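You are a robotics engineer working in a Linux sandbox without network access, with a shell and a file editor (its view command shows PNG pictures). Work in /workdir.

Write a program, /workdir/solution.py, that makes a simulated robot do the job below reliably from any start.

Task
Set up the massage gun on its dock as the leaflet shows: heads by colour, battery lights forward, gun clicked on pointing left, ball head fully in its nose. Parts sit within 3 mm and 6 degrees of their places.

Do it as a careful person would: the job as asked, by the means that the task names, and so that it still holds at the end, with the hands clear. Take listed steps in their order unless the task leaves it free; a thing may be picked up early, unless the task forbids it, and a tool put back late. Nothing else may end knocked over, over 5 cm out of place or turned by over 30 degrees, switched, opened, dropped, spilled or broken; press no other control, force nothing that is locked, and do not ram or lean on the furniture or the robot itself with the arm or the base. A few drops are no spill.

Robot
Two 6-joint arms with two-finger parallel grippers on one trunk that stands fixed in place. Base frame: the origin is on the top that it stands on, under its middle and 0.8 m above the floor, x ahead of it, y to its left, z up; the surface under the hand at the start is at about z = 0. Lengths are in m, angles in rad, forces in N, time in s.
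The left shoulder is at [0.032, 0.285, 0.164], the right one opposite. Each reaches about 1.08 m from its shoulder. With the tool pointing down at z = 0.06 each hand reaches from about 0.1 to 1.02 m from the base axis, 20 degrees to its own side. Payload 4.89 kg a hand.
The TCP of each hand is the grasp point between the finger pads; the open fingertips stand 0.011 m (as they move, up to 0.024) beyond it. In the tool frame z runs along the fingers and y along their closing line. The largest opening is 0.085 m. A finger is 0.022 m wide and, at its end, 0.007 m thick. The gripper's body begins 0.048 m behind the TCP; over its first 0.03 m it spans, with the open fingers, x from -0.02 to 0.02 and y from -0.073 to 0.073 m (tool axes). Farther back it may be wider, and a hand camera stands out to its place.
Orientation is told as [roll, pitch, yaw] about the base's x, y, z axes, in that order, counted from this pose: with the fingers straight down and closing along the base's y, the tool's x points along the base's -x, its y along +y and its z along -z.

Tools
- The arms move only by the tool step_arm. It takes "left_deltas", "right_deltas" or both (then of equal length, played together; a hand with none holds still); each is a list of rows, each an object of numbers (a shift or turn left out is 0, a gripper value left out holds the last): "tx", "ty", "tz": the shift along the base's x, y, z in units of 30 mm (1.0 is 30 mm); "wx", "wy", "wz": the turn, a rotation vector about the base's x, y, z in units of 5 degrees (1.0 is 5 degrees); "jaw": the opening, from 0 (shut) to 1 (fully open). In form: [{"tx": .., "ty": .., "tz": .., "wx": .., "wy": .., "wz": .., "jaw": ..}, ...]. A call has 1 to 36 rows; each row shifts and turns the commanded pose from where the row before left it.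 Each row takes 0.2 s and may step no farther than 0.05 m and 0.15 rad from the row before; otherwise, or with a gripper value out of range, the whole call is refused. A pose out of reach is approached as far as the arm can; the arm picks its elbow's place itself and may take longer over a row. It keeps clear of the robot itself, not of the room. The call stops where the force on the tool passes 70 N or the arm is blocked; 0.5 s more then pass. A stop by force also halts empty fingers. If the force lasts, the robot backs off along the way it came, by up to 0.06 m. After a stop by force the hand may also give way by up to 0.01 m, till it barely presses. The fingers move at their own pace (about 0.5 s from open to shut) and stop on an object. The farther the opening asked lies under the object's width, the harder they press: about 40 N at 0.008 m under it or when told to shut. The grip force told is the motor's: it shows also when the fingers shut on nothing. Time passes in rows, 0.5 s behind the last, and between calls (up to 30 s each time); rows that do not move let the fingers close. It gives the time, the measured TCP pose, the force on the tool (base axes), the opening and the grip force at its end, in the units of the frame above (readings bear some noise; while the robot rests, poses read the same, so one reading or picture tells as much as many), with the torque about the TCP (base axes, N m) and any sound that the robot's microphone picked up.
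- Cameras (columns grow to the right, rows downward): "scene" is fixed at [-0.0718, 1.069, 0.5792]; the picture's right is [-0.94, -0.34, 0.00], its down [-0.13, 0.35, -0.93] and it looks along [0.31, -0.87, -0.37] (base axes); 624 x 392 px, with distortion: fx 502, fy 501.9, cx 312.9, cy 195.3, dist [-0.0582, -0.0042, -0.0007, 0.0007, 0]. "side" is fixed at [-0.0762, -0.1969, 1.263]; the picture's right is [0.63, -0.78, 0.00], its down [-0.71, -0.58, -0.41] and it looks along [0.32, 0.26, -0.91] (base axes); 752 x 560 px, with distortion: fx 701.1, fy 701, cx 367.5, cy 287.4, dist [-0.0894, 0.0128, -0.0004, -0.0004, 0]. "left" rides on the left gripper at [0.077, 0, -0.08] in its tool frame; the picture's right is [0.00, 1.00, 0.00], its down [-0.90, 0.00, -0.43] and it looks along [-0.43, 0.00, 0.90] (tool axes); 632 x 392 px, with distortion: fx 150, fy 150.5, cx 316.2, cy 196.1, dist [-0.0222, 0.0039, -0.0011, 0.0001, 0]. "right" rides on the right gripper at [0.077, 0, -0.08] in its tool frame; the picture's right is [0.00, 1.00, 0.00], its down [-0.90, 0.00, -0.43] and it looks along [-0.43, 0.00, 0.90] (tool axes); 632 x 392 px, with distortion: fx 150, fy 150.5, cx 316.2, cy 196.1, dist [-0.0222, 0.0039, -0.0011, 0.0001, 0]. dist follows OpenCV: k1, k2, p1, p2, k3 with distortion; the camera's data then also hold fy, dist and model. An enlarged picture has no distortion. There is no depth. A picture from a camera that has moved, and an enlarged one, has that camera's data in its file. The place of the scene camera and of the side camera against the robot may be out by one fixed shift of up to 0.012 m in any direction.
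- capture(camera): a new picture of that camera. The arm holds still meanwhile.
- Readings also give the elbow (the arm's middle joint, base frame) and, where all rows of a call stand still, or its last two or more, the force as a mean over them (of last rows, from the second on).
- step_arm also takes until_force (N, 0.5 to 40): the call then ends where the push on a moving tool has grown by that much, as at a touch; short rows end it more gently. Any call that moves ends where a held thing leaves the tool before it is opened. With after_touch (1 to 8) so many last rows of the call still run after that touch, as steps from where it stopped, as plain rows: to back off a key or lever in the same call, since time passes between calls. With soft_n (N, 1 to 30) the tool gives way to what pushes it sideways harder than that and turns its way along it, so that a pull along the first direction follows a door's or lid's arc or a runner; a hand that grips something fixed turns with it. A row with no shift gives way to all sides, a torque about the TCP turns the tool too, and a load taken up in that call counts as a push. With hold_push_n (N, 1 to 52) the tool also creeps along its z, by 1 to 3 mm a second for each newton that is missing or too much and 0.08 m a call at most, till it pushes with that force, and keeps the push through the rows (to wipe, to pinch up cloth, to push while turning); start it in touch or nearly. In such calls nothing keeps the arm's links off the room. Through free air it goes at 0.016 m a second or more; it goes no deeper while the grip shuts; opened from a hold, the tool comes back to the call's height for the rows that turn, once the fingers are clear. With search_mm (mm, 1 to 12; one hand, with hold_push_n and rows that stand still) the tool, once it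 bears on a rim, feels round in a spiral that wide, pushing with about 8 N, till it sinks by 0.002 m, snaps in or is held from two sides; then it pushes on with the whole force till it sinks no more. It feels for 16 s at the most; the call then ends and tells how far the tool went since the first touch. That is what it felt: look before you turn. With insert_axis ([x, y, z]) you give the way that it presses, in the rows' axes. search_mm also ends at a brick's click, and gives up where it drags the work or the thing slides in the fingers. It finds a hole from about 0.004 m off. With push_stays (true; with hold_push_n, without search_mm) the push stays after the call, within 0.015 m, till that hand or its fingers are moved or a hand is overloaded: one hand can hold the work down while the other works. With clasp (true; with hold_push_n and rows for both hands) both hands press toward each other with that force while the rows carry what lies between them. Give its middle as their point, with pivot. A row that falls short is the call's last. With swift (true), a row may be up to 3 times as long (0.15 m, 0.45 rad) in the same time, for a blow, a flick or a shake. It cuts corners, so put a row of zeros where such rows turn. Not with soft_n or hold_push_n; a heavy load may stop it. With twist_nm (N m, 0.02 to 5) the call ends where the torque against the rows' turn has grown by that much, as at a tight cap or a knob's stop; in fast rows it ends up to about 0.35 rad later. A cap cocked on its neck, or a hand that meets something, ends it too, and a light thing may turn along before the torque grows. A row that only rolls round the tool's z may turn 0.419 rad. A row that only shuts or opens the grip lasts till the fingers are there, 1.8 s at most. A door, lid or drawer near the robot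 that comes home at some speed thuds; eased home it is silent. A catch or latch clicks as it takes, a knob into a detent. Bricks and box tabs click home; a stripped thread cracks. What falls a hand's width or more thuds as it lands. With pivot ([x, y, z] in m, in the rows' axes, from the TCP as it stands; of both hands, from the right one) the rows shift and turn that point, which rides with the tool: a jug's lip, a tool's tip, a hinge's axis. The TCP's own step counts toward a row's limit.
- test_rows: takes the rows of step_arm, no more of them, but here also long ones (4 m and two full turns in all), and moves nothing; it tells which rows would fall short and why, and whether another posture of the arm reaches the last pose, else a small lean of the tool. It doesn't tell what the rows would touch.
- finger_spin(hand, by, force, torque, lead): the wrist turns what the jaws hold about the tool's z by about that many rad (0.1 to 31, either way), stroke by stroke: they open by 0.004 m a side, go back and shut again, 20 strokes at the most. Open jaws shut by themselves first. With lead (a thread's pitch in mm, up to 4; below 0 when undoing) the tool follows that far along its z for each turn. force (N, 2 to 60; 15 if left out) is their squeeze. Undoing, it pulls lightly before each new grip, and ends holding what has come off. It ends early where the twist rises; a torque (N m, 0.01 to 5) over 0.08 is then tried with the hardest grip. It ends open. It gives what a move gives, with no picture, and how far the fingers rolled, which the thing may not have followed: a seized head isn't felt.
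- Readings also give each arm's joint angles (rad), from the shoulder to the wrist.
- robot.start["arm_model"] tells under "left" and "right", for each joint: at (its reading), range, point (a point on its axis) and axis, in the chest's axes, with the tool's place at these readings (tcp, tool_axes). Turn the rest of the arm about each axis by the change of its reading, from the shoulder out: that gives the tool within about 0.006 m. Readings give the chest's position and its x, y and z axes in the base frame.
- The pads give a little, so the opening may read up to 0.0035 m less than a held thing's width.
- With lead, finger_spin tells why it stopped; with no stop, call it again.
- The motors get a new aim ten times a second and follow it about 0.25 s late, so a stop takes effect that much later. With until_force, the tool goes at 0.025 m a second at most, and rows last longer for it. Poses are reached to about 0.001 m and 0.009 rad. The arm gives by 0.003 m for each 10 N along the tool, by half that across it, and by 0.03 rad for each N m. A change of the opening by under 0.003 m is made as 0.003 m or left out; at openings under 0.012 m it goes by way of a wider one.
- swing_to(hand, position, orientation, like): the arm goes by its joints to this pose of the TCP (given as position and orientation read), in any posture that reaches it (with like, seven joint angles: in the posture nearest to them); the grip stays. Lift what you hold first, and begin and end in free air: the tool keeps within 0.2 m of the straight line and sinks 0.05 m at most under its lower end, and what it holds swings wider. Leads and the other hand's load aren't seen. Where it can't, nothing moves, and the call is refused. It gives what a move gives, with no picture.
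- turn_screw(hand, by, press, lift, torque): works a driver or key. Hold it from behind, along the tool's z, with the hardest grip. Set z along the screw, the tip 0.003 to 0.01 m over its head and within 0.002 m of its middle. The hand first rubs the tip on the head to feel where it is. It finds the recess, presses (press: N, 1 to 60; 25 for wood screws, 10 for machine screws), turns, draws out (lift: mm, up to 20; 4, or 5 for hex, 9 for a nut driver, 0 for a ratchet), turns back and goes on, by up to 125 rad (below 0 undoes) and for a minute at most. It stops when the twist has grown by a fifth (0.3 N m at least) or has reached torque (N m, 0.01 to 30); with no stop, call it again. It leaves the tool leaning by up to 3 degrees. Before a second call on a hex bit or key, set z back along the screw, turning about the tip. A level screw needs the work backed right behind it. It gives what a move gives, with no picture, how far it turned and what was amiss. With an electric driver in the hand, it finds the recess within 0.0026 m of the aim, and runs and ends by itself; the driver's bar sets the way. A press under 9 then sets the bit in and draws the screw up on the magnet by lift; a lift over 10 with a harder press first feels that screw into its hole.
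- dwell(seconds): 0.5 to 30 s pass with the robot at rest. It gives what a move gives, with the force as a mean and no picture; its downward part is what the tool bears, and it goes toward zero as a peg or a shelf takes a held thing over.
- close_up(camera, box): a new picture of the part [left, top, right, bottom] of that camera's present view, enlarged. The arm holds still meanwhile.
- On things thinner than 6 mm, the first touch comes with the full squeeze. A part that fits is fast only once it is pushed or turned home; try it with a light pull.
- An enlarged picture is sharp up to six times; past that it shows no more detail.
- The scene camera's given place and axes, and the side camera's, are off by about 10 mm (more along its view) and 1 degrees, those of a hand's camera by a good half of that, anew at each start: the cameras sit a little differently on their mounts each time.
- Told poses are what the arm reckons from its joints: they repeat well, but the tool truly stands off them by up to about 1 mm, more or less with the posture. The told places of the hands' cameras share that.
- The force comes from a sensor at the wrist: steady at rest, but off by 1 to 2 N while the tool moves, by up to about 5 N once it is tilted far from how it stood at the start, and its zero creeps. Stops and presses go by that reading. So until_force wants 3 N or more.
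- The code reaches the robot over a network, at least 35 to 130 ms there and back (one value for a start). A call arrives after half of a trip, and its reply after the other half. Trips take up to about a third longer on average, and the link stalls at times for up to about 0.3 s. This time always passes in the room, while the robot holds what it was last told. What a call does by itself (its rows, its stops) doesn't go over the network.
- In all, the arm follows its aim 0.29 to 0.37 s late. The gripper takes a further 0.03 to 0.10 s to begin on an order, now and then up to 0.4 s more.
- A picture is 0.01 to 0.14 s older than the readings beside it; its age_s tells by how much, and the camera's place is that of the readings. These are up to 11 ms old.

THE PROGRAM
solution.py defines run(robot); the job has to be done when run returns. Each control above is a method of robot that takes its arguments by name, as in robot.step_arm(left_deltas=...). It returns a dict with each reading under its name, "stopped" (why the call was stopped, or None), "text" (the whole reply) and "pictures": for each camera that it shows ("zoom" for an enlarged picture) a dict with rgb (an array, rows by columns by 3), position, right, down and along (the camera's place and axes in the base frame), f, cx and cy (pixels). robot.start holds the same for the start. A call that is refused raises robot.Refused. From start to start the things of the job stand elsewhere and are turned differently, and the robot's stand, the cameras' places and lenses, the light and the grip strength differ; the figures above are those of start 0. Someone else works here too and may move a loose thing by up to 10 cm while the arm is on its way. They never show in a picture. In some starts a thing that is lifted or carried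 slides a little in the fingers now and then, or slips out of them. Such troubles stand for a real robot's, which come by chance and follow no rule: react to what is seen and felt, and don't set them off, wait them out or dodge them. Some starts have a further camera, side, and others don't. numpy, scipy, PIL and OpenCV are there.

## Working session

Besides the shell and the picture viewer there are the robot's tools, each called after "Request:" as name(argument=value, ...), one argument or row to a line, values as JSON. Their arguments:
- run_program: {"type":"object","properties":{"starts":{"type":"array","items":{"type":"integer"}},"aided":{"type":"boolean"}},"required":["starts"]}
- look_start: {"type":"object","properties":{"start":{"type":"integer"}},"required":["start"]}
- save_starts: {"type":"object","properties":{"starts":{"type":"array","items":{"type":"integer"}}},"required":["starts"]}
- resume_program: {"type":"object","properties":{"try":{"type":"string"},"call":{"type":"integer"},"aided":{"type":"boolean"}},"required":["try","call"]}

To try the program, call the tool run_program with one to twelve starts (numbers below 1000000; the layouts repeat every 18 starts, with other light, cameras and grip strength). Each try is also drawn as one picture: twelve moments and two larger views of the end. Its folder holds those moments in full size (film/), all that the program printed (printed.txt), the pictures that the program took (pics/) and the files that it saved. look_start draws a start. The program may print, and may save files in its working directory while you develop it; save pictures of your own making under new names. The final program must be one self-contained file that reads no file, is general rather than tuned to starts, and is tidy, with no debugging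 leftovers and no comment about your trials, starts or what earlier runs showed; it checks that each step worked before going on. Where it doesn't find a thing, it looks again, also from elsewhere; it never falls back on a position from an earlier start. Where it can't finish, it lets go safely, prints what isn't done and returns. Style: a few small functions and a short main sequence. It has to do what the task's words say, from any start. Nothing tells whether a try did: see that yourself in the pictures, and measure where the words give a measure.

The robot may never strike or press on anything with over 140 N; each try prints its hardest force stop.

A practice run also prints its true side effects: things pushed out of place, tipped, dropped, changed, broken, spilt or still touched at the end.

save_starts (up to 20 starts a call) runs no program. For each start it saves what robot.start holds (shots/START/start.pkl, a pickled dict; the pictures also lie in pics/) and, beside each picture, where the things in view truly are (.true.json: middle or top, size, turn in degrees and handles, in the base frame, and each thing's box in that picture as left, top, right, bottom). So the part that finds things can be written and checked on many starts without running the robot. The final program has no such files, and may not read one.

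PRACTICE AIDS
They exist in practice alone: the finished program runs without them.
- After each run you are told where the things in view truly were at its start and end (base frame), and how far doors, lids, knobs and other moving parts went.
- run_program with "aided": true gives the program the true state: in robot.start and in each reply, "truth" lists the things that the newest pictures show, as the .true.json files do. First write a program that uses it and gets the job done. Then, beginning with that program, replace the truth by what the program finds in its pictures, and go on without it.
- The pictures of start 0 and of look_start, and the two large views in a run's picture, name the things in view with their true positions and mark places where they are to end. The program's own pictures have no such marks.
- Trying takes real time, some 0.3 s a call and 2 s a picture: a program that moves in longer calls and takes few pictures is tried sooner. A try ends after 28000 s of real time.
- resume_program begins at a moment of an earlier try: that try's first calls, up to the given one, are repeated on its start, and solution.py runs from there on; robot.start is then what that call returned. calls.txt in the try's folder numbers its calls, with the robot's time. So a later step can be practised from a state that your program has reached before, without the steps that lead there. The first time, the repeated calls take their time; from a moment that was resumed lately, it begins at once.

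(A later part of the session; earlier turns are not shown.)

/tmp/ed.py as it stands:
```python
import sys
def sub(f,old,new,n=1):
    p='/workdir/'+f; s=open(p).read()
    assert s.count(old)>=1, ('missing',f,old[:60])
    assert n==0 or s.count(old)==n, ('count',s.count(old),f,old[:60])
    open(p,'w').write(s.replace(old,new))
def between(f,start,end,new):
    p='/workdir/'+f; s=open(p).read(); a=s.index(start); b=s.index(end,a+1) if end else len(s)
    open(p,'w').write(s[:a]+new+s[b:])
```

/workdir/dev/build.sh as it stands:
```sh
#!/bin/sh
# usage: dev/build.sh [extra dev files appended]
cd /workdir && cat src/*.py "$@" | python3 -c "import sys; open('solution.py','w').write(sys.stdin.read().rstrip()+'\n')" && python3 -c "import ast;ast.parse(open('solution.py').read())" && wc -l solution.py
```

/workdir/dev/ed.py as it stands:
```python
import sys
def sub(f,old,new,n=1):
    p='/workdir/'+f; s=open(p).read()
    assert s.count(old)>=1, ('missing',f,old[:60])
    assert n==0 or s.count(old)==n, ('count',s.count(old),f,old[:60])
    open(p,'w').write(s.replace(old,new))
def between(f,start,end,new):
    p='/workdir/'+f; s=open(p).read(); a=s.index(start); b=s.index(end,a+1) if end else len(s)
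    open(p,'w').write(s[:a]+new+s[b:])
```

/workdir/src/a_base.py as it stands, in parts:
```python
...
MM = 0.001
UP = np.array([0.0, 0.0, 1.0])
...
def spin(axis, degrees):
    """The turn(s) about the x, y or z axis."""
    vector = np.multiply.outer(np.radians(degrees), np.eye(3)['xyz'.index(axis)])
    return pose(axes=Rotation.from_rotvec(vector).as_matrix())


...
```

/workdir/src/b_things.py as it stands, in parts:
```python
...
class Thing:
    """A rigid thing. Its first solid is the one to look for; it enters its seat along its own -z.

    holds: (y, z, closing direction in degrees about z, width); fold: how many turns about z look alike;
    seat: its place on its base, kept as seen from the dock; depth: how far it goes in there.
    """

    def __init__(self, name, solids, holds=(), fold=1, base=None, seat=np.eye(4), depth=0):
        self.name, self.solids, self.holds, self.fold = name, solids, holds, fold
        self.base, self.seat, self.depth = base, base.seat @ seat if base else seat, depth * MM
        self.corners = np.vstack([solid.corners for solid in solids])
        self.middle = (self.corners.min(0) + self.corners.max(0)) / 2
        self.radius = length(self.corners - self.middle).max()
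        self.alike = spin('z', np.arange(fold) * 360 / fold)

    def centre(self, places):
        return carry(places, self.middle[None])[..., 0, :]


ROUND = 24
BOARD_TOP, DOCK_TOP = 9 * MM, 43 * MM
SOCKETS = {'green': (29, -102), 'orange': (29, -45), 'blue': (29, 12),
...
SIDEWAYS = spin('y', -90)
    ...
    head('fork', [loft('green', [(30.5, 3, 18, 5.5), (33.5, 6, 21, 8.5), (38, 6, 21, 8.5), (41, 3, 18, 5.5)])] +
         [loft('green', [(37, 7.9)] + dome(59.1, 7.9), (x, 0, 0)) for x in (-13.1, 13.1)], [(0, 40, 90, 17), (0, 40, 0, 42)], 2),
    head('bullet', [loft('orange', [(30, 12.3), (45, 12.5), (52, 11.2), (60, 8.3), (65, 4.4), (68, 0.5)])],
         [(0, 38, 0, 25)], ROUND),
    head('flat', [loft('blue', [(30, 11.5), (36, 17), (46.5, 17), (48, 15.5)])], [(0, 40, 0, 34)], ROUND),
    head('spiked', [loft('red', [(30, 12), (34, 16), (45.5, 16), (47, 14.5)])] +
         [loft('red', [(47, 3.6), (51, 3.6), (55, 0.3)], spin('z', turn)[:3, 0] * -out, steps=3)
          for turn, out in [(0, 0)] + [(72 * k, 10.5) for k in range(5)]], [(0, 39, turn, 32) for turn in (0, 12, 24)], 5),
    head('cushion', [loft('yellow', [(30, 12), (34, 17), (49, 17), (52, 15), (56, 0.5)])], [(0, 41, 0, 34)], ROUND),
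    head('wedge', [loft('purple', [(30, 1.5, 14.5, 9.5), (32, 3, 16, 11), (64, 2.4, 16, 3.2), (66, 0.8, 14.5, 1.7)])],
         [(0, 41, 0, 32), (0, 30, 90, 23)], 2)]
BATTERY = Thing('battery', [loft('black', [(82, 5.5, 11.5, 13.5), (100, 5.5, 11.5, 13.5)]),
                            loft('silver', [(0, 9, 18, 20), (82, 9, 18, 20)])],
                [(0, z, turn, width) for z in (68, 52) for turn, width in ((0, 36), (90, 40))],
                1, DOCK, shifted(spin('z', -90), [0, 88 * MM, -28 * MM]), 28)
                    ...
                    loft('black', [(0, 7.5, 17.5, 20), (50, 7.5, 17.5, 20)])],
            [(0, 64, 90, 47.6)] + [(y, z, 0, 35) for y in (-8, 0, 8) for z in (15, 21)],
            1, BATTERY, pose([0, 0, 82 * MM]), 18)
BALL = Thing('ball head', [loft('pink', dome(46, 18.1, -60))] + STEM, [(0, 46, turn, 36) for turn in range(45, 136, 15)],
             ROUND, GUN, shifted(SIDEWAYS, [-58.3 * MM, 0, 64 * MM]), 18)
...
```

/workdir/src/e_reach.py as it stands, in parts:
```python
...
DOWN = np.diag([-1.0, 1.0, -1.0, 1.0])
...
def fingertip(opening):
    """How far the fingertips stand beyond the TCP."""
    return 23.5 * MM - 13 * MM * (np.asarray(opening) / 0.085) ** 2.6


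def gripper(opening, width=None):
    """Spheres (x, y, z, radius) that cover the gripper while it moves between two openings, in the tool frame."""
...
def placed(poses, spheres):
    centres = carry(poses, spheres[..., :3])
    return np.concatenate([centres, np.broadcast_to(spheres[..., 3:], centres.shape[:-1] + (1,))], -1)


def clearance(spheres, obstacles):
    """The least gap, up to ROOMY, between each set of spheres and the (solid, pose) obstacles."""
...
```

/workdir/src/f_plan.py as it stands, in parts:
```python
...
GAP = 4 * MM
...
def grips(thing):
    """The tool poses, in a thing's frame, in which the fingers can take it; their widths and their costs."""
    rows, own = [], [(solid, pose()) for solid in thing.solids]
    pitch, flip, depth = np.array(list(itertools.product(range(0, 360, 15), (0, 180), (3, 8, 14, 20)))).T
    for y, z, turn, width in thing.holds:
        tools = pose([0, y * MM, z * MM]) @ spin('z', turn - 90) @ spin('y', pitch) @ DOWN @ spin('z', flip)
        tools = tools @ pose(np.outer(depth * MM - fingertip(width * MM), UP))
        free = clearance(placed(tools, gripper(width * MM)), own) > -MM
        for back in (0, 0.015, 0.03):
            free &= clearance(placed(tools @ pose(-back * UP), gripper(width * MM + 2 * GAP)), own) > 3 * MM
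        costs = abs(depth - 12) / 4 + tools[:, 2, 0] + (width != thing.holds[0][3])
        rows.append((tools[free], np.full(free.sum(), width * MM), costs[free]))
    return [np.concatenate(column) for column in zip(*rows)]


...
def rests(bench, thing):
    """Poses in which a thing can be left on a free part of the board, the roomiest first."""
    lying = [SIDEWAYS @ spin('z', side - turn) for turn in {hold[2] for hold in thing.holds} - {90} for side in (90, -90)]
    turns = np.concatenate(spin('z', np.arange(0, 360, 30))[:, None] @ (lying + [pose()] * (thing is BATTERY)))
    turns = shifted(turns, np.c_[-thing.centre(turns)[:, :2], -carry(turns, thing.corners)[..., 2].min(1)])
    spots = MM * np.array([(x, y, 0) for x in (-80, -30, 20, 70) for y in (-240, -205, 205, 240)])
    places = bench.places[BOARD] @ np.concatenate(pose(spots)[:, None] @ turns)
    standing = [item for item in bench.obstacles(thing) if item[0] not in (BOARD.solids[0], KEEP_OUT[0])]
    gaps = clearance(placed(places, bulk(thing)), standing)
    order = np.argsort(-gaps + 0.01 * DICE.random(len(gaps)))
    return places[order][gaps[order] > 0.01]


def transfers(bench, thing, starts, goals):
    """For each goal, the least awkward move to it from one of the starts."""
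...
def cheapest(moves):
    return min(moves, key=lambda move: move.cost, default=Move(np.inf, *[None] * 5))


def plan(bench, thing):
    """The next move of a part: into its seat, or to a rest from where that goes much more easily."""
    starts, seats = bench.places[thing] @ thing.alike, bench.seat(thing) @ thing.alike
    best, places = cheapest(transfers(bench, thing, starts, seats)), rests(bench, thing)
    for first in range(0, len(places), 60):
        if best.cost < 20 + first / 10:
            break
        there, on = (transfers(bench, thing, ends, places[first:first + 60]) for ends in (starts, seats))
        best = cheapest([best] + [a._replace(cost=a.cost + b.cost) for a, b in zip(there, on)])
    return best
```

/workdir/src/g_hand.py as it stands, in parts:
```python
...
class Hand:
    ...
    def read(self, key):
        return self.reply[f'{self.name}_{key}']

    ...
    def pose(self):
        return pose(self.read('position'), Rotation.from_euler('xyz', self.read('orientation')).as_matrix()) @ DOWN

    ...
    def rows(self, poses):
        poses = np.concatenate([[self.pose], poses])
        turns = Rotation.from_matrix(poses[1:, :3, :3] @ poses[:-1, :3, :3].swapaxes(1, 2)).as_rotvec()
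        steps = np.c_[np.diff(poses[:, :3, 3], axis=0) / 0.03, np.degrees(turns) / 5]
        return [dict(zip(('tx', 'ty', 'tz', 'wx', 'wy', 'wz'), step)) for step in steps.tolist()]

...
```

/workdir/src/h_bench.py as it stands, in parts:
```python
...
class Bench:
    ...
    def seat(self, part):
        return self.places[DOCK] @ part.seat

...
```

```bash
cd /workdir; cat > /tmp/e.py <<'E'
exec(open('/workdir/dev/ed.py').read())
sub('src/b_things.py','''    holds: (y, z, closing direction in degrees about z, width); fold: how many turns about z look alike;
''','''    holds: where the fingers may close on it, the best first; fold: how many turns about z look alike;
''')
sub('src/b_things.py','''ROUND = 24
''','''def hold(z, width, turn=0, x=0, y=0, rise=0):
    """A pose whose y axis is a line along which the fingers may close, and the width there."""
    return pose(MM * np.array([x, y, z])) @ spin('z', turn - 90) @ spin('x', rise), width * MM


ROUND = 24
''')
sub('src/b_things.py','[(0, 40, 90, 17), (0, 40, 0, 42)]','[hold(40, 17, 90), hold(40, 42)]')
sub('src/b_things.py','[(0, 38, 0, 25)]','[hold(38, 25)]')
sub('src/b_things.py','[(0, 40, 0, 34)]','[hold(40, 34)]')
sub('src/b_things.py','[(0, 39, turn, 32) for turn in (0, 12, 24)]','[hold(39, 32, turn) for turn in (0, 12, 24)]')
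sub('src/b_things.py','[(0, 41, 0, 34)]','[hold(41, 34)]')
sub('src/b_things.py','[(0, 41, 0, 32), (0, 30, 90, 23)]','[hold(41, 32), hold(30, 23, 90)]')
sub('src/b_things.py','[(0, z, turn, width) for z in (68, 52) for turn, width in ((0, 36), (90, 40))]','[hold(z, width, turn) for z in (68, 52) for width, turn in ((36, 0), (40, 90))]')
sub('src/b_things.py','''[(0, 64, 90, 47.6)] + [(y, z, 0, 35) for y in (-8, 0, 8) for z in (15, 21)],''','''[hold(64, 47.6, 90)] + [hold(z, 35, y=y) for y in (-8, 0, 8) for z in (15, 21)] +
            [hold(64, width, 90, x, rise=90) for x, width in ((-33, 47.6), (35, 47.6), (41, 47.6), (-66, 24.8))],''')
sub('src/b_things.py','[(0, 46, turn, 36) for turn in range(45, 136, 15)]','[hold(46, 36, turn) for turn in range(45, 136, 15)]')
between('src/f_plan.py',"    for y, z, turn, width in thing.holds:","    return [np.concatenate(column)",'''    for line, width in thing.holds:
        tools = line @ spin('y', pitch) @ DOWN @ spin('z', flip) @ pose(np.outer(depth * MM - fingertip(width), UP))
        free = clearance(placed(tools, gripper(width)), own) > -MM
        for back in (0, 0.015, 0.03):
            free &= clearance(placed(tools @ pose(-back * UP), gripper(width + 2 * GAP)), own) > 3 * MM
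        costs = abs(depth - 12) / 4 + tools[:, 2, 0] + (width != thing.holds[0][1]) + abs(line[0, 3]) / 0.01
        rows.append((tools[free], np.full(free.sum(), width), costs[free]))
''')
sub('src/f_plan.py',"""    lying = [SIDEWAYS @ spin('z', side - turn) for turn in {hold[2] for hold in thing.holds} - {90} for side in (90, -90)]
""","""    lying = [SIDEWAYS @ spin('z', roll) for roll in ([0] if thing is BALL else [90, -90])]
""")
between('src/f_plan.py',"def plan(",None,'''def plan(bench, thing):
    """The next move of a part: into its seat, or to a rest from where that goes much more easily."""
    starts, seats = bench.places[thing] @ thing.alike, bench.seat(thing) @ thing.alike
    best = cheapest(transfers(bench, thing, starts, seats))
    places = rests(bench, thing) if best.cost > 20 else []
    for first in range(0, len(places), 60):
        there, on = (transfers(bench, thing, ends, places[first:first + 60]) for ends in (starts, seats))
        best = cheapest([best] + [a._replace(cost=a.cost + b.cost) for a, b in zip(there, on)])
        if best.cost < 26 + first / 10:
            break
    return best

''')
E
python3 /tmp/e.py; python3 dev/tplan.py 016 | grep -E "start|gun|NO|inf" | cut -c1-170
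```

```text
fork head 202 145 0.0; bullet head 192 120 0.0; flat head 192 163 0.0; spiked head 576 230 0.1; cushion head 192 201 0.0; wedge head 384 133 0.0; battery 604 139 0.0; gun
016_start188
  gun           right cost 11.3 w 35 lean 25/60 gap 6.9/9.8 tip [ 0  5 19] cam [ 0.5  0.  -0.9]  0.3s
016_start189
  gun           left  cost 14.1 w 48 lean 6/0 gap 13.0/12.2 tip [-33  -8  64] cam [-1.  0. -0.] REST [0.39 0.19 0.03] 1.8s
  gun           left  cost 9.1 w 35 lean 30/60 gap 20.7/8.7 tip [ 0  1 17] cam [ 0.5  0.  -0.9]  0.3s
016_start191
  gun           right cost 9.2 w 35 lean 25/60 gap 10.6/8.7 tip [ 0  1 17] cam [ 0.5 -0.  -0.9]  0.3s
016_start192
  gun           right cost 22.0 w 25 lean 15/15 gap 5.8/14.0 tip [-64  -8  64] cam [-0.8  0.5  0.3] REST [0.39 0.09 0.03] 1.4s
  gun           right cost 9.2 w 35 lean 30/60 gap 15.5/5.7 tip [ 0 -4 14] cam [ 0.5  0.  -0.9]  0.3s
016_start193
  gun           right cost 10.0 w 35 lean 25/60 gap 8.4/8.7 tip [ 0  1 17] cam [ 0.5 -0.  -0.9]  0.3s
016_start196
  gun           left  cost 10.3 w 35 lean 4/0 gap 13.4/17.7 tip [ 0 -6 21] cam [-1. -0. -0.] REST [0.39 0.24 0.03] 2.3s
  gun           right cost 9.4 w 35 lean 30/60 gap 18.7/8.7 tip [ 0  1 17] cam [ 0.5  0.  -0.9]  0.3s
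016_start197
  gun           right cost 9.3 w 35 lean 25/60 gap 9.4/8.7 tip [ 0  1 17] cam [ 0.5 -0.  -0.9]  0.3s
```

```bash
cd /workdir; dev/build.sh dev/spy.py
```

```text
1322 solution.py
```

Request:
run_program(
  starts=[200,203,206,207,209,210,211,214,215],
  aided=true,
)

```text
start 200: the program ran to its end; ended at 638 s after 277 calls; force stops 0; side effects: none; picture: runs/020_start200/film.png
truly, at the start (base frame, m): flat massage head middle [0.433, -0.072, 0.033], turned -92.0 degrees; bullet massage head middle [0.431, 0.113, 0.043], turned 87.0 degrees; fork massage head middle [0.395, -0.188, 0.047], turned -90.0 degrees; wedge massage head middle [0.395, 0.032, 0.046], turned -90.0 degrees; cushion massage head middle [0.395, -0.133, 0.041], turned -90.0 degrees; spiked massage head middle [0.395, -0.023, 0.041], turned -90.0 degrees; battery pack middle [0.313, 0.245, 0.059], turned -107.0 degrees; ball massage head middle [0.25, 0.181, 0.029], turned -90.0 degrees; massage gun middle [0.319, -0.31, 0.032], turned 13.0 degrees; foam roller middle [0.58, -0.46, 0.165], turned 0.0 degrees; massage gun leaflet middle [0.568, -0.05, 0.133], turned -90.0 degrees; mat spray trigger middle [0.41, -0.419, 0.18], turned to -0.0 degrees (shut 0.0, open 20.0); mat spray middle [0.44, -0.415, 0.112], turned 8.0 degrees; massage ball middle [0.532, -0.608, 0.038], turned 0.0 degrees; massage ball middle [0.587, -0.64, 0.038], turned 0.0 degrees; ball bowl middle [0.55, -0.64, 0.028], turned 0.0 degrees
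truly, at the end (base frame, m): flat massage head middle [0.294, -0.038, 0.049], turned -70.0 degrees; bullet massage head middle [0.295, -0.095, 0.059], turned 111.0 degrees; fork massage head middle [0.295, -0.152, 0.059], turned -90.0 degrees; wedge massage head middle [0.236, -0.038, 0.058], turned -90.0 degrees; cushion massage head middle [0.236, -0.095, 0.053], turned -67.0 degrees; spiked massage head middle [0.237, -0.152, 0.053], turned -90.0 degrees; battery pack middle [0.266, 0.038, 0.065], turned -90.0 degrees; ball massage head middle [0.265, 0.128, 0.159], turned 41.0 degrees; massage gun middle [0.266, 0.05, 0.141], turned -90.0 degrees; mat spray trigger middle [0.41, -0.419, 0.18], turned to -0.0 degrees (shut 0.0, open 20.0); foam roller middle [0.58, -0.46, 0.165], turned 0.0 degrees; massage ball middle [0.532, -0.608, 0.038], turned 0.0 degrees; massage ball middle [0.532, -0.672, 0.038], turned 0.0 degrees; mat spray middle [0.44, -0.415, 0.112], turned 8.0 degrees; massage ball middle [0.587, -0.64, 0.038], turned 0.0 degrees; ball bowl middle [0.55, -0.64, 0.028], turned 0.0 degrees
truly, parts that move: mat spray trigger turns from 0 (shut) to 20 (open) degrees: -0 at the start, -0 to -0 on the way, -0 at the end; add key slides from 0 (shut) to 2 (open) mm: -0 at the start, -0 to -0 on the way, -0 at the end; start key slides from 0 (shut) to 2 (open) mm: -0 at the start, -0 to -0 on the way, -0 at the end; clear key slides from 0 (shut) to 2 (open) mm: -0 at the start, -0 to -0 on the way, -0 at the end
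The massage gun is set up.

start 203: the program ran to its end; ended at 800 s after 366 calls; force stops 0; side effects: none; picture: runs/020_start203/film.png
truly, at the start (base frame, m): flat massage head middle [0.395, -0.128, 0.037], turned -90.0 degrees; bullet massage head middle [0.334, 0.089, 0.021], turned -117.0 degrees; fork massage head middle [0.395, -0.238, 0.047], turned -90.0 degrees; wedge massage head middle [0.431, 0.025, 0.042], turned -103.0 degrees; cushion massage head middle [0.395, -0.183, 0.041], turned -90.0 degrees; spiked massage head middle [0.395, -0.073, 0.041], turned -90.0 degrees; battery pack middle [0.331, 0.128, 0.059], turned 151.0 degrees; ball massage head middle [0.25, 0.131, 0.029], turned -90.0 degrees; massage gun middle [0.328, -0.36, 0.032], turned 13.0 degrees; mat spray trigger middle [0.41, -0.469, 0.18], turned to -0.0 degrees (shut 0.0, open 20.0); foam roller middle [0.58, -0.51, 0.165], turned 0.0 degrees; massage gun leaflet middle [0.567, -0.104, 0.133], turned -90.0 degrees; mat spray middle [0.44, -0.465, 0.112], turned 8.0 degrees; massage gun work board middle [0.32, -0.1, 0.016], turned -90.0 degrees; sponge middle [0.325, -0.475, 0.016]; add key middle [0.231, -0.455, 0.059], slid to -0.0 (shut 0.0, open 0.002)
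truly, at the end (base frame, m): flat massage head middle [0.294, -0.088, 0.049], turned -112.0 degrees; bullet massage head middle [0.295, -0.145, 0.059], turned -44.0 degrees; fork massage head middle [0.294, -0.202, 0.059], turned -90.0 degrees; wedge massage head middle [0.236, -0.088, 0.058], turned -90.0 degrees; cushion massage head middle [0.236, -0.145, 0.053], turned -57.0 degrees; spiked massage head middle [0.236, -0.202, 0.053], turned -93.0 degrees; battery pack middle [0.265, -0.012, 0.065], turned -91.0 degrees; ball massage head middle [0.266, 0.079, 0.159], turned 124.0 degrees; massage gun middle [0.265, 0.0, 0.141], turned -91.0 degrees; mat spray trigger middle [0.41, -0.469, 0.18], turned to -0.0 degrees (shut 0.0, open 20.0); foam roller middle [0.58, -0.51, 0.165], turned 0.0 degrees; mat spray middle [0.44, -0.465, 0.112], turned 8.0 degrees; massage ball middle [0.532, -0.658, 0.038], turned 0.0 degrees; massage ball middle [0.532, -0.722, 0.038], turned 0.0 degrees; massage ball middle [0.587, -0.69, 0.038], turned 0.0 degrees; stretch strap middle [0.381, -0.649, 0.019], its own corners [[0.218, -0.615, 0.002], [0.411, -0.67, 0.001], [0.411, -0.67, 0.041], [0.218, -0.575, 0.002]], 21% lying open
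truly, parts that move: mat spray trigger turns from 0 (shut) to 20 (open) degrees: -0 at the start, -0 to -0 on the way, -0 at the end; add key slides from 0 (shut) to 2 (open) mm: -0 at the start, -0 to -0 on the way, -0 at the end; start key slides from 0 (shut) to 2 (open) mm: -0 at the start, -0 to -0 on the way, -0 at the end; clear key slides from 0 (shut) to 2 (open) mm: -0 at the start, -0 to -0 on the way, -0 at the end
bullet head: the right hand has no clear way
bullet head: the right hand has no clear way
bullet head: the right hand has no clear way
bullet head: the right hand has no clear way
bullet head: the right hand has no clear way
bullet head: the right hand has no clear way
bullet head: the right hand has no clear way
bullet head: the right hand has no clear way
bullet head: the right hand has no clear way
bullet head: the right hand has no clear way
bullet head: the right hand has no clear way
bullet head: the right hand has no clear way
ball head: the right hand has no clear way
ball head: the right hand has no clear way
ball head: the right hand has no clear way
ball head: the right hand has no clear way
ball head: the right hand has no clear way
ball head: the right hand has no clear way
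ball head: the right hand has no clear way
ball head: the right hand has no clear way
ball head: the right hand has no clear way
ball head: the right hand has no clear way
ball head: the right hand has no clear way
ball head: the right hand has no clear way
ball head: the right hand has no clear way
ball head: the right hand has no clear way
bullet head: the right hand was stopped: stopped in row 22 (right hand): the held thing left the tool; the commanded pose is now the measured one
The massage gun is set up.

start 206: the program ran to its end; ended at 791 s after 338 calls; force stops 0; side effects: none; picture: runs/020_start206/film.png
truly, at the start (base frame, m): flat massage head middle [0.395, -0.078, 0.037], turned -90.0 degrees; bullet massage head middle [0.362, 0.098, 0.043], turned -4.0 degrees; fork massage head middle [0.395, -0.188, 0.047], turned -90.0 degrees; wedge massage head middle [0.395, 0.032, 0.046], turned -90.0 degrees; cushion massage head middle [0.395, -0.133, 0.041], turned -90.0 degrees; spiked massage head middle [0.395, -0.023, 0.041], turned -90.0 degrees; battery pack middle [0.308, 0.221, 0.059], turned 57.0 degrees; ball massage head middle [0.25, 0.181, 0.029], turned -90.0 degrees; massage gun middle [0.337, -0.304, 0.032], turned 133.0 degrees; mat spray trigger middle [0.41, -0.419, 0.18], turned to -0.0 degrees (shut 0.0, open 20.0); foam roller middle [0.58, -0.46, 0.165], turned 0.0 degrees; mat spray middle [0.44, -0.415, 0.112], turned 8.0 degrees; massage gun leaflet middle [0.568, -0.05, 0.133], turned -90.0 degrees; massage gun work board middle [0.32, -0.05, 0.016], turned -90.0 degrees; sponge middle [0.325, -0.425, 0.016]; charging dock middle [0.265, -0.05, 0.026], turned -90.0 degrees
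truly, at the end (base frame, m): flat massage head middle [0.294, -0.038, 0.049], turned -91.0 degrees; bullet massage head middle [0.294, -0.095, 0.059], turned -3.0 degrees; fork massage head middle [0.294, -0.152, 0.059], turned -90.0 degrees; wedge massage head middle [0.236, -0.038, 0.058], turned -90.0 degrees; cushion massage head middle [0.236, -0.095, 0.053], turned -68.0 degrees; spiked massage head middle [0.236, -0.152, 0.053], turned -89.0 degrees; battery pack middle [0.265, 0.038, 0.065], turned -90.0 degrees; ball massage head middle [0.265, 0.131, 0.159], turned 153.0 degrees; massage gun middle [0.265, 0.05, 0.141], turned -90.0 degrees; mat spray trigger middle [0.41, -0.419, 0.18], turned to -0.0 degrees (shut 0.0, open 20.0); foam roller middle [0.58, -0.46, 0.165], turned 0.0 degrees; massage ball middle [0.532, -0.608, 0.038], turned 0.0 degrees; massage ball middle [0.532, -0.672, 0.038], turned 0.0 degrees; mat spray middle [0.44, -0.415, 0.112], turned 8.0 degrees; massage ball middle [0.587, -0.64, 0.038], turned 0.0 degrees; ball bowl middle [0.55, -0.64, 0.028], turned 0.0 degrees
truly, parts that move: mat spray trigger turns from 0 (shut) to 20 (open) degrees: -0 at the start, -0 to -0 on the way, -0 at the end; add key slides from 0 (shut) to 2 (open) mm: -0 at the start, -0 to -0 on the way, -0 at the end; middle bench drawer slides from 0 (shut) to 360 (open) mm: 0 at the start, 0 to 0 on the way, 0 at the end; start key slides from 0 (shut) to 2 (open) mm: -0 at the start, -0 to -0 on the way, -0 at the end; clear key slides from 0 (shut) to 2 (open) mm: -0 at the start, -0 to -0 on the way, -0 at the end
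battery: the left hand has no clear way
The massage gun is set up.

start 207: the program ran to its end; ended at 738 s after 337 calls; force stops 0; side effects: none; picture: runs/020_start207/film.png
truly, at the start (base frame, m): flat massage head middle [0.395, -0.078, 0.037], turned -90.0 degrees; bullet massage head middle [0.352, 0.121, 0.043], turned -159.0 degrees; fork massage head middle [0.366, -0.19, 0.046], turned -90.0 degrees; wedge massage head middle [0.362, 0.065, 0.042], turned -5.0 degrees; cushion massage head middle [0.424, -0.145, 0.041], turned 8.0 degrees; spiked massage head middle [0.395, -0.023, 0.041], turned -90.0 degrees; battery pack middle [0.343, 0.275, 0.053], turned -100.0 degrees; ball massage head middle [0.25, 0.181, 0.029], turned -90.0 degrees; massage gun middle [0.352, -0.307, 0.032], turned -128.0 degrees; mat spray trigger middle [0.41, -0.419, 0.18], turned to -0.0 degrees (shut 0.0, open 20.0); mat spray middle [0.44, -0.415, 0.112], turned 8.0 degrees; foam roller middle [0.58, -0.46, 0.165], turned 0.0 degrees; massage gun leaflet middle [0.568, -0.05, 0.133], turned -90.0 degrees; sponge middle [0.325, -0.425, 0.016]; add key middle [0.231, -0.405, 0.059], slid to -0.0 (shut 0.0, open 0.002); start key middle [0.231, -0.445, 0.059], slid to -0.0 (shut 0.0, open 0.002)
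truly, at the end (base frame, m): flat massage head middle [0.294, -0.039, 0.049], turned -93.0 degrees; bullet massage head middle [0.294, -0.095, 0.059], turned -89.0 degrees; fork massage head middle [0.294, -0.152, 0.059], turned -90.0 degrees; wedge massage head middle [0.236, -0.039, 0.058], turned 90.0 degrees; cushion massage head middle [0.235, -0.095, 0.053], turned -51.0 degrees; spiked massage head middle [0.236, -0.152, 0.053], turned -92.0 degrees; battery pack middle [0.265, 0.038, 0.065], turned -91.0 degrees; ball massage head middle [0.265, 0.129, 0.16], turned 84.0 degrees; massage gun middle [0.265, 0.05, 0.141], turned -90.0 degrees; mat spray trigger middle [0.41, -0.419, 0.18], turned to -0.0 degrees (shut 0.0, open 20.0); foam roller middle [0.58, -0.46, 0.165], turned 0.0 degrees; massage ball middle [0.532, -0.608, 0.038], turned 0.0 degrees; massage ball middle [0.532, -0.672, 0.038], turned 0.0 degrees; mat spray middle [0.44, -0.415, 0.112], turned 8.0 degrees; massage ball middle [0.587, -0.64, 0.038], turned 0.0 degrees; ball bowl middle [0.55, -0.64, 0.028], turned 0.0 degrees
truly, parts that move: mat spray trigger turns from 0 (shut) to 20 (open) degrees: -0 at the start, -0 to -0 on the way, -0 at the end; add key slides from 0 (shut) to 2 (open) mm: -0 at the start, -0 to -0 on the way, -0 at the end; start key slides from 0 (shut) to 2 (open) mm: -0 at the start, -0 to -0 on the way, -0 at the end; clear key slides from 0 (shut) to 2 (open) mm: -0 at the start, -0 to -0 on the way, -0 at the end
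The massage gun is set up.

start 209: the program ran to its end; ended at 627 s after 263 calls; force stops 0; side effects: none; picture: runs/020_start209/film.png
truly, at the start (base frame, m): flat massage head middle [0.395, -0.078, 0.037], turned -90.0 degrees; bullet massage head middle [0.424, 0.105, 0.047], turned -114.0 degrees; fork massage head middle [0.395, -0.188, 0.047], turned -90.0 degrees; wedge massage head middle [0.395, 0.032, 0.046], turned -90.0 degrees; cushion massage head middle [0.395, -0.133, 0.041], turned -90.0 degrees; spiked massage head middle [0.395, -0.023, 0.041], turned -90.0 degrees; battery pack middle [0.425, 0.198, 0.059], turned 114.0 degrees; ball massage head middle [0.25, 0.181, 0.029], turned -90.0 degrees; massage gun middle [0.251, -0.274, 0.032], turned 176.0 degrees; foam roller middle [0.58, -0.46, 0.165], turned 0.0 degrees; mat spray trigger middle [0.41, -0.419, 0.18], turned to -0.0 degrees (shut 0.0, open 20.0); massage gun leaflet middle [0.568, -0.05, 0.133], turned -90.0 degrees; mat spray middle [0.44, -0.415, 0.112], turned 8.0 degrees; massage gun work board middle [0.32, -0.05, 0.016], turned -90.0 degrees; sponge middle [0.325, -0.425, 0.016]; yoga block middle [0.572, 0.388, 0.038], turned 84.0 degrees
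truly, at the end (base frame, m): flat massage head middle [0.294, -0.038, 0.049], turned -89.0 degrees; bullet massage head middle [0.294, -0.095, 0.059], turned -116.0 degrees; fork massage head middle [0.294, -0.152, 0.059], turned -90.0 degrees; wedge massage head middle [0.236, -0.038, 0.058], turned -90.0 degrees; cushion massage head middle [0.237, -0.095, 0.053], turned -67.0 degrees; spiked massage head middle [0.236, -0.152, 0.053], turned -91.0 degrees; battery pack middle [0.266, 0.038, 0.065], turned -90.0 degrees; ball massage head middle [0.266, 0.129, 0.159], turned 81.0 degrees; massage gun middle [0.266, 0.05, 0.141], turned -90.0 degrees; mat spray trigger middle [0.41, -0.419, 0.18], turned to -0.0 degrees (shut 0.0, open 20.0); foam roller middle [0.58, -0.46, 0.165], turned 0.0 degrees; massage ball middle [0.532, -0.608, 0.038], turned 0.0 degrees; massage ball middle [0.532, -0.672, 0.038], turned 0.0 degrees; mat spray middle [0.44, -0.415, 0.112], turned 8.0 degrees; massage ball middle [0.587, -0.64, 0.038], turned 0.0 degrees; ball bowl middle [0.55, -0.64, 0.028], turned 0.0 degrees
truly, parts that move: mat spray trigger turns from 0 (shut) to 20 (open) degrees: -0 at the start, -0 to -0 on the way, -0 at the end; add key slides from 0 (shut) to 2 (open) mm: -0 at the start, -0 to -0 on the way, -0 at the end; start key slides from 0 (shut) to 2 (open) mm: -0 at the start, -0 to -0 on the way, -0 at the end; clear key slides from 0 (shut) to 2 (open) mm: -0 at the start, -0 to -0 on the way, -0 at the end
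The massage gun is set up.

start 210: the program ran to its end; ended at 649 s after 297 calls; force stops 0; side effects: none; picture: runs/020_start210/film.png
truly, at the start (base frame, m): flat massage head middle [0.395, -0.178, 0.037], turned -90.0 degrees; bullet massage head middle [0.395, -0.012, 0.047], turned -90.0 degrees; fork massage head middle [0.361, -0.296, 0.043], turned -109.0 degrees; wedge massage head middle [0.395, -0.068, 0.046], turned -90.0 degrees; cushion massage head middle [0.395, -0.233, 0.041], turned -90.0 degrees; spiked massage head middle [0.395, -0.123, 0.041], turned -90.0 degrees; battery pack middle [0.452, 0.105, 0.059], turned 99.0 degrees; ball massage head middle [0.25, 0.081, 0.029], turned -90.0 degrees; massage gun middle [0.257, -0.369, 0.032], turned -177.0 degrees; mat spray trigger middle [0.41, -0.519, 0.18], turned to -0.0 degrees (shut 0.0, open 20.0); mat spray middle [0.44, -0.515, 0.112], turned 8.0 degrees; foam roller middle [0.58, -0.56, 0.165], turned 0.0 degrees; sponge middle [0.325, -0.525, 0.016]; add key middle [0.231, -0.505, 0.059], slid to -0.0 (shut 0.0, open 0.002); start key middle [0.231, -0.545, 0.059], slid to -0.0 (shut 0.0, open 0.002); clear key middle [0.231, -0.585, 0.059], slid to -0.0 (shut 0.0, open 0.002)
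truly, at the end (base frame, m): flat massage head middle [0.294, -0.139, 0.049], turned -104.0 degrees; bullet massage head middle [0.295, -0.195, 0.059], turned -94.0 degrees; fork massage head middle [0.295, -0.252, 0.059], turned -90.0 degrees; wedge massage head middle [0.236, -0.138, 0.058], turned -90.0 degrees; cushion massage head middle [0.236, -0.195, 0.053], turned -54.0 degrees; spiked massage head middle [0.236, -0.252, 0.053], turned -163.0 degrees; battery pack middle [0.266, -0.062, 0.065], turned -90.0 degrees; ball massage head middle [0.266, 0.028, 0.16], turned 106.0 degrees; massage gun middle [0.266, -0.05, 0.141], turned -90.0 degrees; mat spray trigger middle [0.41, -0.519, 0.18], turned to -0.0 degrees (shut 0.0, open 20.0); foam roller middle [0.58, -0.56, 0.165], turned 0.0 degrees; mat spray middle [0.44, -0.515, 0.112], turned 8.0 degrees; massage ball middle [0.532, -0.708, 0.038], turned 0.0 degrees; stretch strap middle [0.381, -0.699, 0.019], its own corners [[0.218, -0.665, 0.002], [0.411, -0.72, 0.001], [0.411, -0.72, 0.041], [0.218, -0.625, 0.002]], 21% lying open; massage ball middle [0.532, -0.772, 0.038], turned 0.0 degrees; massage ball middle [0.587, -0.74, 0.038], turned 0.0 degrees
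truly, parts that move: mat spray trigger turns from 0 (shut) to 20 (open) degrees: -0 at the start, -0 to -0 on the way, -0 at the end; add key slides from 0 (shut) to 2 (open) mm: -0 at the start, -0 to -0 on the way, -0 at the end; start key slides from 0 (shut) to 2 (open) mm: -0 at the start, -0 to -0 on the way, -0 at the end; clear key slides from 0 (shut) to 2 (open) mm: -0 at the start, -0 to -0 on the way, -0 at the end
gun: the gun is not where it was
The massage gun is set up.

start 211: the simulator could not run this start; take another

start 214: the program ran to its end; ended at 707 s after 310 calls; force stops 0; side effects: none; picture: runs/020_start214/film.png
truly, at the start (base frame, m): flat massage head middle [0.395, -0.028, 0.037], turned -90.0 degrees; bullet massage head middle [0.395, 0.138, 0.047], turned -90.0 degrees; fork massage head middle [0.395, -0.138, 0.047], turned -90.0 degrees; wedge massage head middle [0.439, 0.054, 0.042], turned -73.0 degrees; cushion massage head middle [0.395, -0.083, 0.041], turned -90.0 degrees; spiked massage head middle [0.395, 0.027, 0.041], turned -90.0 degrees; battery pack middle [0.38, 0.269, 0.059], turned 24.0 degrees; ball massage head middle [0.25, 0.231, 0.029], turned -90.0 degrees; massage gun middle [0.355, -0.246, 0.032], turned 11.0 degrees; mat spray trigger middle [0.41, -0.369, 0.18], turned to -0.0 degrees (shut 0.0, open 20.0); foam roller middle [0.58, -0.41, 0.165], turned 0.0 degrees; mat spray middle [0.44, -0.365, 0.112], turned 8.0 degrees; massage gun leaflet middle [0.568, 0.013, 0.133], turned -90.0 degrees; sponge middle [0.325, -0.375, 0.016]; yoga block middle [0.572, 0.438, 0.038], turned 84.0 degrees; add key middle [0.231, -0.355, 0.059], slid to -0.0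 (shut 0.0, open 0.002)
truly, at the end (base frame, m): flat massage head middle [0.294, 0.012, 0.049], turned -94.0 degrees; bullet massage head middle [0.294, -0.045, 0.059], turned -86.0 degrees; fork massage head middle [0.294, -0.102, 0.059], turned -90.0 degrees; wedge massage head middle [0.236, 0.012, 0.058], turned -90.0 degrees; cushion massage head middle [0.236, -0.045, 0.053], turned -72.0 degrees; spiked massage head middle [0.237, -0.102, 0.053], turned -92.0 degrees; battery pack middle [0.265, 0.088, 0.065], turned -91.0 degrees; ball massage head middle [0.266, 0.179, 0.16], turned 98.0 degrees; massage gun middle [0.265, 0.1, 0.141], turned -90.0 degrees; foam roller middle [0.58, -0.41, 0.165], turned 0.0 degrees; mat spray trigger middle [0.41, -0.369, 0.18], turned to -0.0 degrees (shut 0.0, open 20.0); massage ball middle [0.532, -0.622, 0.038], turned 0.0 degrees; massage ball middle [0.532, -0.558, 0.038], turned 0.0 degrees; massage ball middle [0.587, -0.59, 0.038], turned 0.0 degrees; ball bowl middle [0.55, -0.59, 0.028], turned 0.0 degrees; stretch strap middle [0.381, -0.549, 0.019], its own corners [[0.218, -0.515, 0.002], [0.411, -0.57, 0.001], [0.411, -0.57, 0.041], [0.218, -0.475, 0.002]], 21% lying open
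truly, parts that move: mat spray trigger turns from 0 (shut) to 20 (open) degrees: -0 at the start, -0 to -0 on the way, -0 at the end; add key slides from 0 (shut) to 2 (open) mm: -0 at the start, -0 to -0 on the way, -0 at the end; start key slides from 0 (shut) to 2 (open) mm: -0 at the start, -0 to -0 on the way, -0 at the end; clear key slides from 0 (shut) to 2 (open) mm: -0 at the start, -0 to -0 on the way, -0 at the end
gun: the right hand has no clear way
gun: the right hand has no clear way
gun: the right hand has no clear way
gun: the right hand has no clear way
gun: the right hand has no clear way
gun: the right hand has no clear way
gun: the right hand has no clear way
gun: the right hand has no clear way
gun: the right hand has no clear way
gun: the right hand has no clear way
gun: the right hand has no clear way
gun: the right hand has no clear way
The massage gun is set up.

start 215: the program ran to its end; ended at 653 s after 299 calls; force stops 0; side effects: none; picture: runs/020_start215/film.png
truly, at the start (base frame, m): flat massage head middle [0.395, -0.078, 0.037], turned -90.0 degrees; bullet massage head middle [0.356, 0.116, 0.043], turned -104.0 degrees; fork massage head middle [0.395, -0.188, 0.047], turned -90.0 degrees; wedge massage head middle [0.359, 0.028, 0.042], turned 67.0 degrees; cushion massage head middle [0.395, -0.133, 0.041], turned -90.0 degrees; spiked massage head middle [0.395, -0.023, 0.041], turned -90.0 degrees; battery pack middle [0.4, 0.209, 0.059], turned -179.0 degrees; ball massage head middle [0.25, 0.181, 0.029], turned -90.0 degrees; massage gun middle [0.249, -0.319, 0.032], turned 118.0 degrees; foam roller middle [0.58, -0.46, 0.165], turned 0.0 degrees; mat spray trigger middle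 [0.41, -0.419, 0.18], turned to -0.0 degrees (shut 0.0, open 20.0); mat spray middle [0.44, -0.415, 0.112], turned 8.0 degrees; massage gun leaflet middle [0.568, -0.05, 0.133], turned -90.0 degrees; massage ball middle [0.532, -0.608, 0.038], turned 0.0 degrees; massage ball middle [0.587, -0.64, 0.038], turned 0.0 degrees; ball bowl middle [0.55, -0.64, 0.028], turned 0.0 degrees
truly, at the end (base frame, m): flat massage head middle [0.294, -0.038, 0.049], turned -102.0 degrees; bullet massage head middle [0.294, -0.095, 0.059], turned -39.0 degrees; fork massage head middle [0.294, -0.152, 0.059], turned -90.0 degrees; wedge massage head middle [0.236, -0.038, 0.058], turned 90.0 degrees; cushion massage head middle [0.236, -0.096, 0.053], turned -72.0 degrees; spiked massage head middle [0.236, -0.152, 0.053], turned -93.0 degrees; battery pack middle [0.266, 0.038, 0.065], turned -90.0 degrees; ball massage head middle [0.265, 0.129, 0.16], turned 113.0 degrees; massage gun middle [0.266, 0.05, 0.141], turned -90.0 degrees; mat spray trigger middle [0.41, -0.419, 0.18], turned to -0.0 degrees (shut 0.0, open 20.0); foam roller middle [0.58, -0.46, 0.165], turned 0.0 degrees; massage ball middle [0.532, -0.608, 0.038], turned 0.0 degrees; massage ball middle [0.532, -0.672, 0.038], turned 0.0 degrees; mat spray middle [0.44, -0.415, 0.112], turned 8.0 degrees; massage ball middle [0.587, -0.64, 0.038], turned 0.0 degrees; ball bowl middle [0.55, -0.64, 0.028], turned 0.0 degrees
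truly, parts that move: mat spray trigger turns from 0 (shut) to 20 (open) degrees: -0 at the start, -0 to -0 on the way, -0 at the end; add key slides from 0 (shut) to 2 (open) mm: -0 at the start, -0 to -0 on the way, -0 at the end; middle bench drawer slides from 0 (shut) to 360 (open) mm: 0 at the start, 0 to 0 on the way, 0 at the end; start key slides from 0 (shut) to 2 (open) mm: -0 at the start, -0 to -0 on the way, -0 at the end; clear key slides from 0 (shut) to 2 (open) mm: -0 at the start, -0 to -0 on the way, -0 at the end
bullet head: the right hand was stopped: stopped in row 5 (right hand): the held thing left the tool; the commanded pose is now the measured one
The massage gun is set up.
```

```bash
cd /workdir
ls runs | tail -9; for s in 200 203 206 207 209 210 214 215; do tail -1 runs/020_start$s/log.txt; done; echo; sed -n '/MOVE battery/,$p' runs/020_start206/log.txt | grep -v "confirm dock" | cut -c1-185 | head -70
```

```text
019_start4
020_start200
020_start203
020_start206
020_start207
020_start209
020_start210
020_start214
020_start215
[277 972s] END
[366 1220s] END
[338 1190s] END
[337 1130s] END
[263 968s] END
[297 962s] END
[310 1085s] END
[299 969s] END

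[173 617s] == MOVE battery right cost 1.0 w 36 lean 0/0 from [0.308, 0.222, 0.059] to [0.266, 0.037, 0.064] cam [-1.0, 0.0, 0.0]
[176 625s]   confirm battery True [176] share 0.91 vis 361 err [0.6, -0.6, 0.1] tilt 0.0/0 dyaw 0.1
[179 631s]   feel short 0.9 off [-0.1, -0.0, 0.9] F [0.1, 0.4, 0.4]
[181 638s]   picked w 0.0361 grip 38.7
[183 648s]   gauge [183] shares [0.93, 0.91] vis 389 tip shift [-1.3, 0.4, 4.8] rot [0.1, 0.2, -0.0] err [0.6, -0.4, -0.1] tilt 0.5/1 dyaw -0.1
[188 676s]   feel short 5.2 off [0.2, -0.1, 5.2] F [0.1, 0.5, -1.3]
[194 690s]   confirm battery True [192, 194] share 0.93 vis 480 err [0.6, -0.8, -1.1] tilt 0.2/0 dyaw 0.2
[194 691s]   inspected battery seated [-0.2, -0.2, -0.3] tilt 0.0 yaw 0.4 | true [0.265, 0.038, 0.065] -90.0 0 
[194 691s] == MOVE gun right cost 10.1 w 35 lean 26/60 from [0.338, -0.305, 0.032] to [0.266, 0.05, 0.14] cam [0.5, -0.0, -0.9]
[197 700s]   confirm gun True [197] share 0.78 vis 419 err [1.3, -0.5, -0.5] tilt 85.9/86 dyaw -0.8
[202 710s]   feel short 1.1 off [-0.4, -1.0, 0.2] F [-0.9, 1.1, 0.4]
[204 718s]   picked w 0.0361 grip 43.2
[206 735s]   gauge [206] shares [0.71, 0.72] vis 128 tip shift [1.7, 0.2, -1.1] rot [0.1, 2.1, -0.1] err [-0.3, 0.3, 0.0] tilt 1.8/1 dyaw -0.1
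[209 752s]   feel short 5.7 off [0.5, -0.3, 5.7] F [-0.1, 1.8, -0.8]
[216 773s]   confirm gun True [214, 216] share 0.83 vis 1087 err [1.0, 0.6, -0.6] tilt 0.1/0 dyaw -0.0
[216 773s]   inspected gun seated [0.1, -0.3, 1.1] tilt 0.0 yaw 0.2 | true [0.265, 0.049, 0.142] -90.0 0 
[216 773s] == PRESS
[219 790s]   feel short 7.0 off [-0.3, 1.2, 6.9] F [0.0, 0.0, 1.4]
[224 815s]    reply right None snap F [-2.7, -1.5, 31.1] at [0.2663, 0.0388, 0.2083] w 0.0
[227 822s]   pressed, clicked True
[231 834s]   confirm gun True [229, 231] share 0.86 vis 1090 err [0.5, -0.2, -0.6] tilt 0.1/0 dyaw 0.4
[231 834s]   inspected gun seated [-0.2, -0.1, 0.1] tilt 0.0 yaw 0.6 | true [0.265, 0.05, 0.141] -90.0 0 
[231 834s] == MOVE ball head left cost 3.5 w 36 lean 0/0 from [0.25, 0.182, 0.029] to [0.266, 0.128, 0.16] cam [0.0, 1.0, -0.0]
[235 851s]   confirm ball head True [235] share 0.88 vis 202 err [-0.0, 0.7, -0.0] tilt 89.7/90
[238 858s]   feel short 0.6 off [0.0, 0.6, -0.2] F [0.3, -0.9, 0.5]
[240 866s]   picked w 0.0357 grip 42.1
[242 873s]   gauge [242] shares [0.75, 0.48] vis 182 tip shift [-0.4, 0.4, 0.2] rot [0.0, 0.3, 0.0] err [0.1, 0.7, -0.4] tilt 89.5/90
[244 875s]   confirm gun True [244] share 0.56 vis 308 err [-0.1, 0.0, 0.4] tilt 0.2/0 dyaw -1.3
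[246 892s]   feel short 2.3 off [-0.1, 2.3, -0.1] F [-0.8, 1.4, -0.2]
[247 895s]   feel short 1.0 off [0.6, 0.4, 0.8] F [-0.9, 2.6, 2.2]
[253 913s]   confirm ball head True [251, 253] share 0.89 vis 325 err [-0.4, 0.2, -1.2] tilt 92.6/94
[253 913s]   inspected ball head seated [0.9, -0.4, -1.3] tilt 2.8 yaw 2.3 | true [0.267, 0.129, 0.16] 104.0 94 [-1.0, 0.3, -0.2]
[259 928s]   confirm fork head True [255, 257, 259] share 0.64 vis 430 err [-0.4, 0.1, -1.6] tilt 0.1/0 dyaw 2.9
[259 928s]   confirm bullet head True [255, 257, 259] share 0.61 vis 349 err [-0.1, 0.0, -0.9] tilt 0.1/0
[259 928s]   confirm flat head True [255, 257, 259] share 0.63 vis 347 err [-1.3, -0.1, -1.4] tilt 0.1/0
[259 928s]   confirm spiked head True [255, 257, 259] share 0.53 vis 384 err [-0.6, 0.4, -1.5] tilt 0.1/0 dyaw 0.7
[259 928s]   confirm cushion head True [255, 257, 259] share 0.63 vis 422 err [-0.6, 0.1, -1.4] tilt 0.1/0
[259 928s]   confirm wedge head True [255, 257, 259] share 0.52 vis 430 err [-0.4, 0.8, -1.4] tilt 0.1/0 dyaw -0.4
[259 928s]   confirm battery True [255, 257, 259] share 0.82 vis 225 err [0.1, 0.2, -0.1] tilt 0.1/0 dyaw -3.7
[259 928s]   confirm gun True [255, 257, 259] share 0.80 vis 1537 err [-1.4, 1.5, -0.3] tilt 0.1/0 dyaw 0.5
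[259 929s]   confirm ball head True [255, 257, 259] share 0.90 vis 272 err [-1.2, 0.6, -0.5] tilt 93.5/94
[259 929s]   inspected fork head seated [0.3, -1.0, -1.2] tilt 0.1 yaw 3.0 | true [0.294, -0.152, 0.059] -90.0 0 
[259 929s]   inspected bullet head seated [0.5, -1.0, -0.9] tilt 0.1 yaw -0.6 | true [0.294, -0.095, 0.059] -3.0 0 
[259 929s]   inspected flat head seated [-0.7, -1.1, -1.5] tilt 0.0 yaw -0.0 | true [0.294, -0.038, 0.049] -91.0 0 
[259 929s]   inspected spiked head seated [0.1, -0.7, -1.2] tilt 0.1 yaw 1.7 | true [0.236, -0.152, 0.053] -89.0 0 
[259 929s]   inspected cushion head seated [0.0, -1.0, -1.6] tilt 0.0 yaw 4.8 | true [0.236, -0.095, 0.053] -67.0 0 
[259 929s]   inspected wedge head seated [0.1, -0.3, -1.6] tilt 0.0 yaw -0.4 | true [0.236, -0.038, 0.058] -90.0 0 
[259 929s]   inspected battery NOT SEATED [0.6, -0.8, -0.3] tilt 0.0 yaw -4.6 | true [0.265, 0.038, 0.065] -91.0 0 
[259 929s]   inspected gun seated [-0.1, 0.0, -0.4] tilt 0.0 yaw -0.4 | true [0.266, 0.05, 0.141] -91.0 0 
[259 929s]   inspected ball head seated [1.0, 0.2, -1.7] tilt 3.5 yaw 1.4 | true [0.267, 0.129, 0.16] 104.0 94 [0.7, 0.7, 0.2]
[259 929s] == MOVE battery left cost 16.5 w 36 lean 60/60 from [0.265, 0.038, 0.065] to [0.265, 0.039, 0.065] cam [-0.5, 0.0, 0.9]
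[262 937s]   confirm battery True [262] share 0.85 vis 73 err [0.2, 0.9, -0.1] tilt 0.1/0 dyaw -3.6
[266 944s]   feel short 1.1 off [-1.1, 0.2, -0.2] F [1.0, 0.5, 0.7]
[268 952s]   picked w 0.0361 grip 37.4
[268 953s] !! TROUBLE in put : the left hand has no clear way
[268 954s] !! TROUBLE in put : the left hand has no clear way
[269 962s]   feel short 61.6 off [-0.3, -0.4, 61.6] F [0.4, -0.4, -3.9]
[271 967s] search battery
[279 991s]   find battery 4 merit 0.27 err [199.8, -327.4, -11.7] tilt 11.6/0 dyaw 102.1 at [0.465, -0.289, 0.053]
[287 1014s]   find battery 4 merit 0.35 err [-3.5, 2.3, -3.2] tilt 0.0/0 dyaw -39.6 at [0.262, 0.04, 0.062]
[295 1046s]   find battery 4 merit 0.38 err [1.7, -0.9, -4.4] tilt 0.0/0 dyaw 94.4 at [0.267, 0.037, 0.061]
[303 1072s]   find battery 4 merit 0.43 err [5.5, -0.0, 0.2] tilt 4.7/0 dyaw -136.9 at [0.271, 0.038, 0.065]
[311 1097s]   find battery 4 merit 0.43 err [-1.0, 0.5, -4.1] tilt 0.0/0 dyaw -175.2 at [0.264, 0.039, 0.061]
[319 1121s]   find battery 4 merit 0.40 err [0.0, 1.1, 5.2] tilt 0.0/0 dyaw -30.2 at [0.265, 0.039, 0.07]
[327 1145s]   find battery 4 merit 0.51 err [0.0, 0.6, -2.4] tilt 0.0/0 dyaw 2.4 at [0.265, 0.039, 0.063]
[331 1164s]   confirm battery True [329, 331] share 0.81 vis 140 err [0.2, 0.5, -1.9] tilt 0.0/0 dyaw -2.4
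[331 1164s]   inspected battery seated [-0.4, -1.1, -1.5] tilt 0.1 yaw -1.8 | true [0.265, 0.038, 0.065] -90.0 0 
[337 1182s]   confirm fork head True [333, 335, 337] share 0.69 vis 439 err [-0.5, 0.9, -1.8] tilt 0.1/0 dyaw 2.2
[337 1182s]   confirm bullet head True [333, 335, 337] share 0.62 vis 350 err [-0.0, 0.6, -0.7] tilt 0.1/0
[337 1182s]   confirm flat head True [333, 335, 337] share 0.65 vis 351 err [-1.1, 0.5, -1.2] tilt 0.1/0
```

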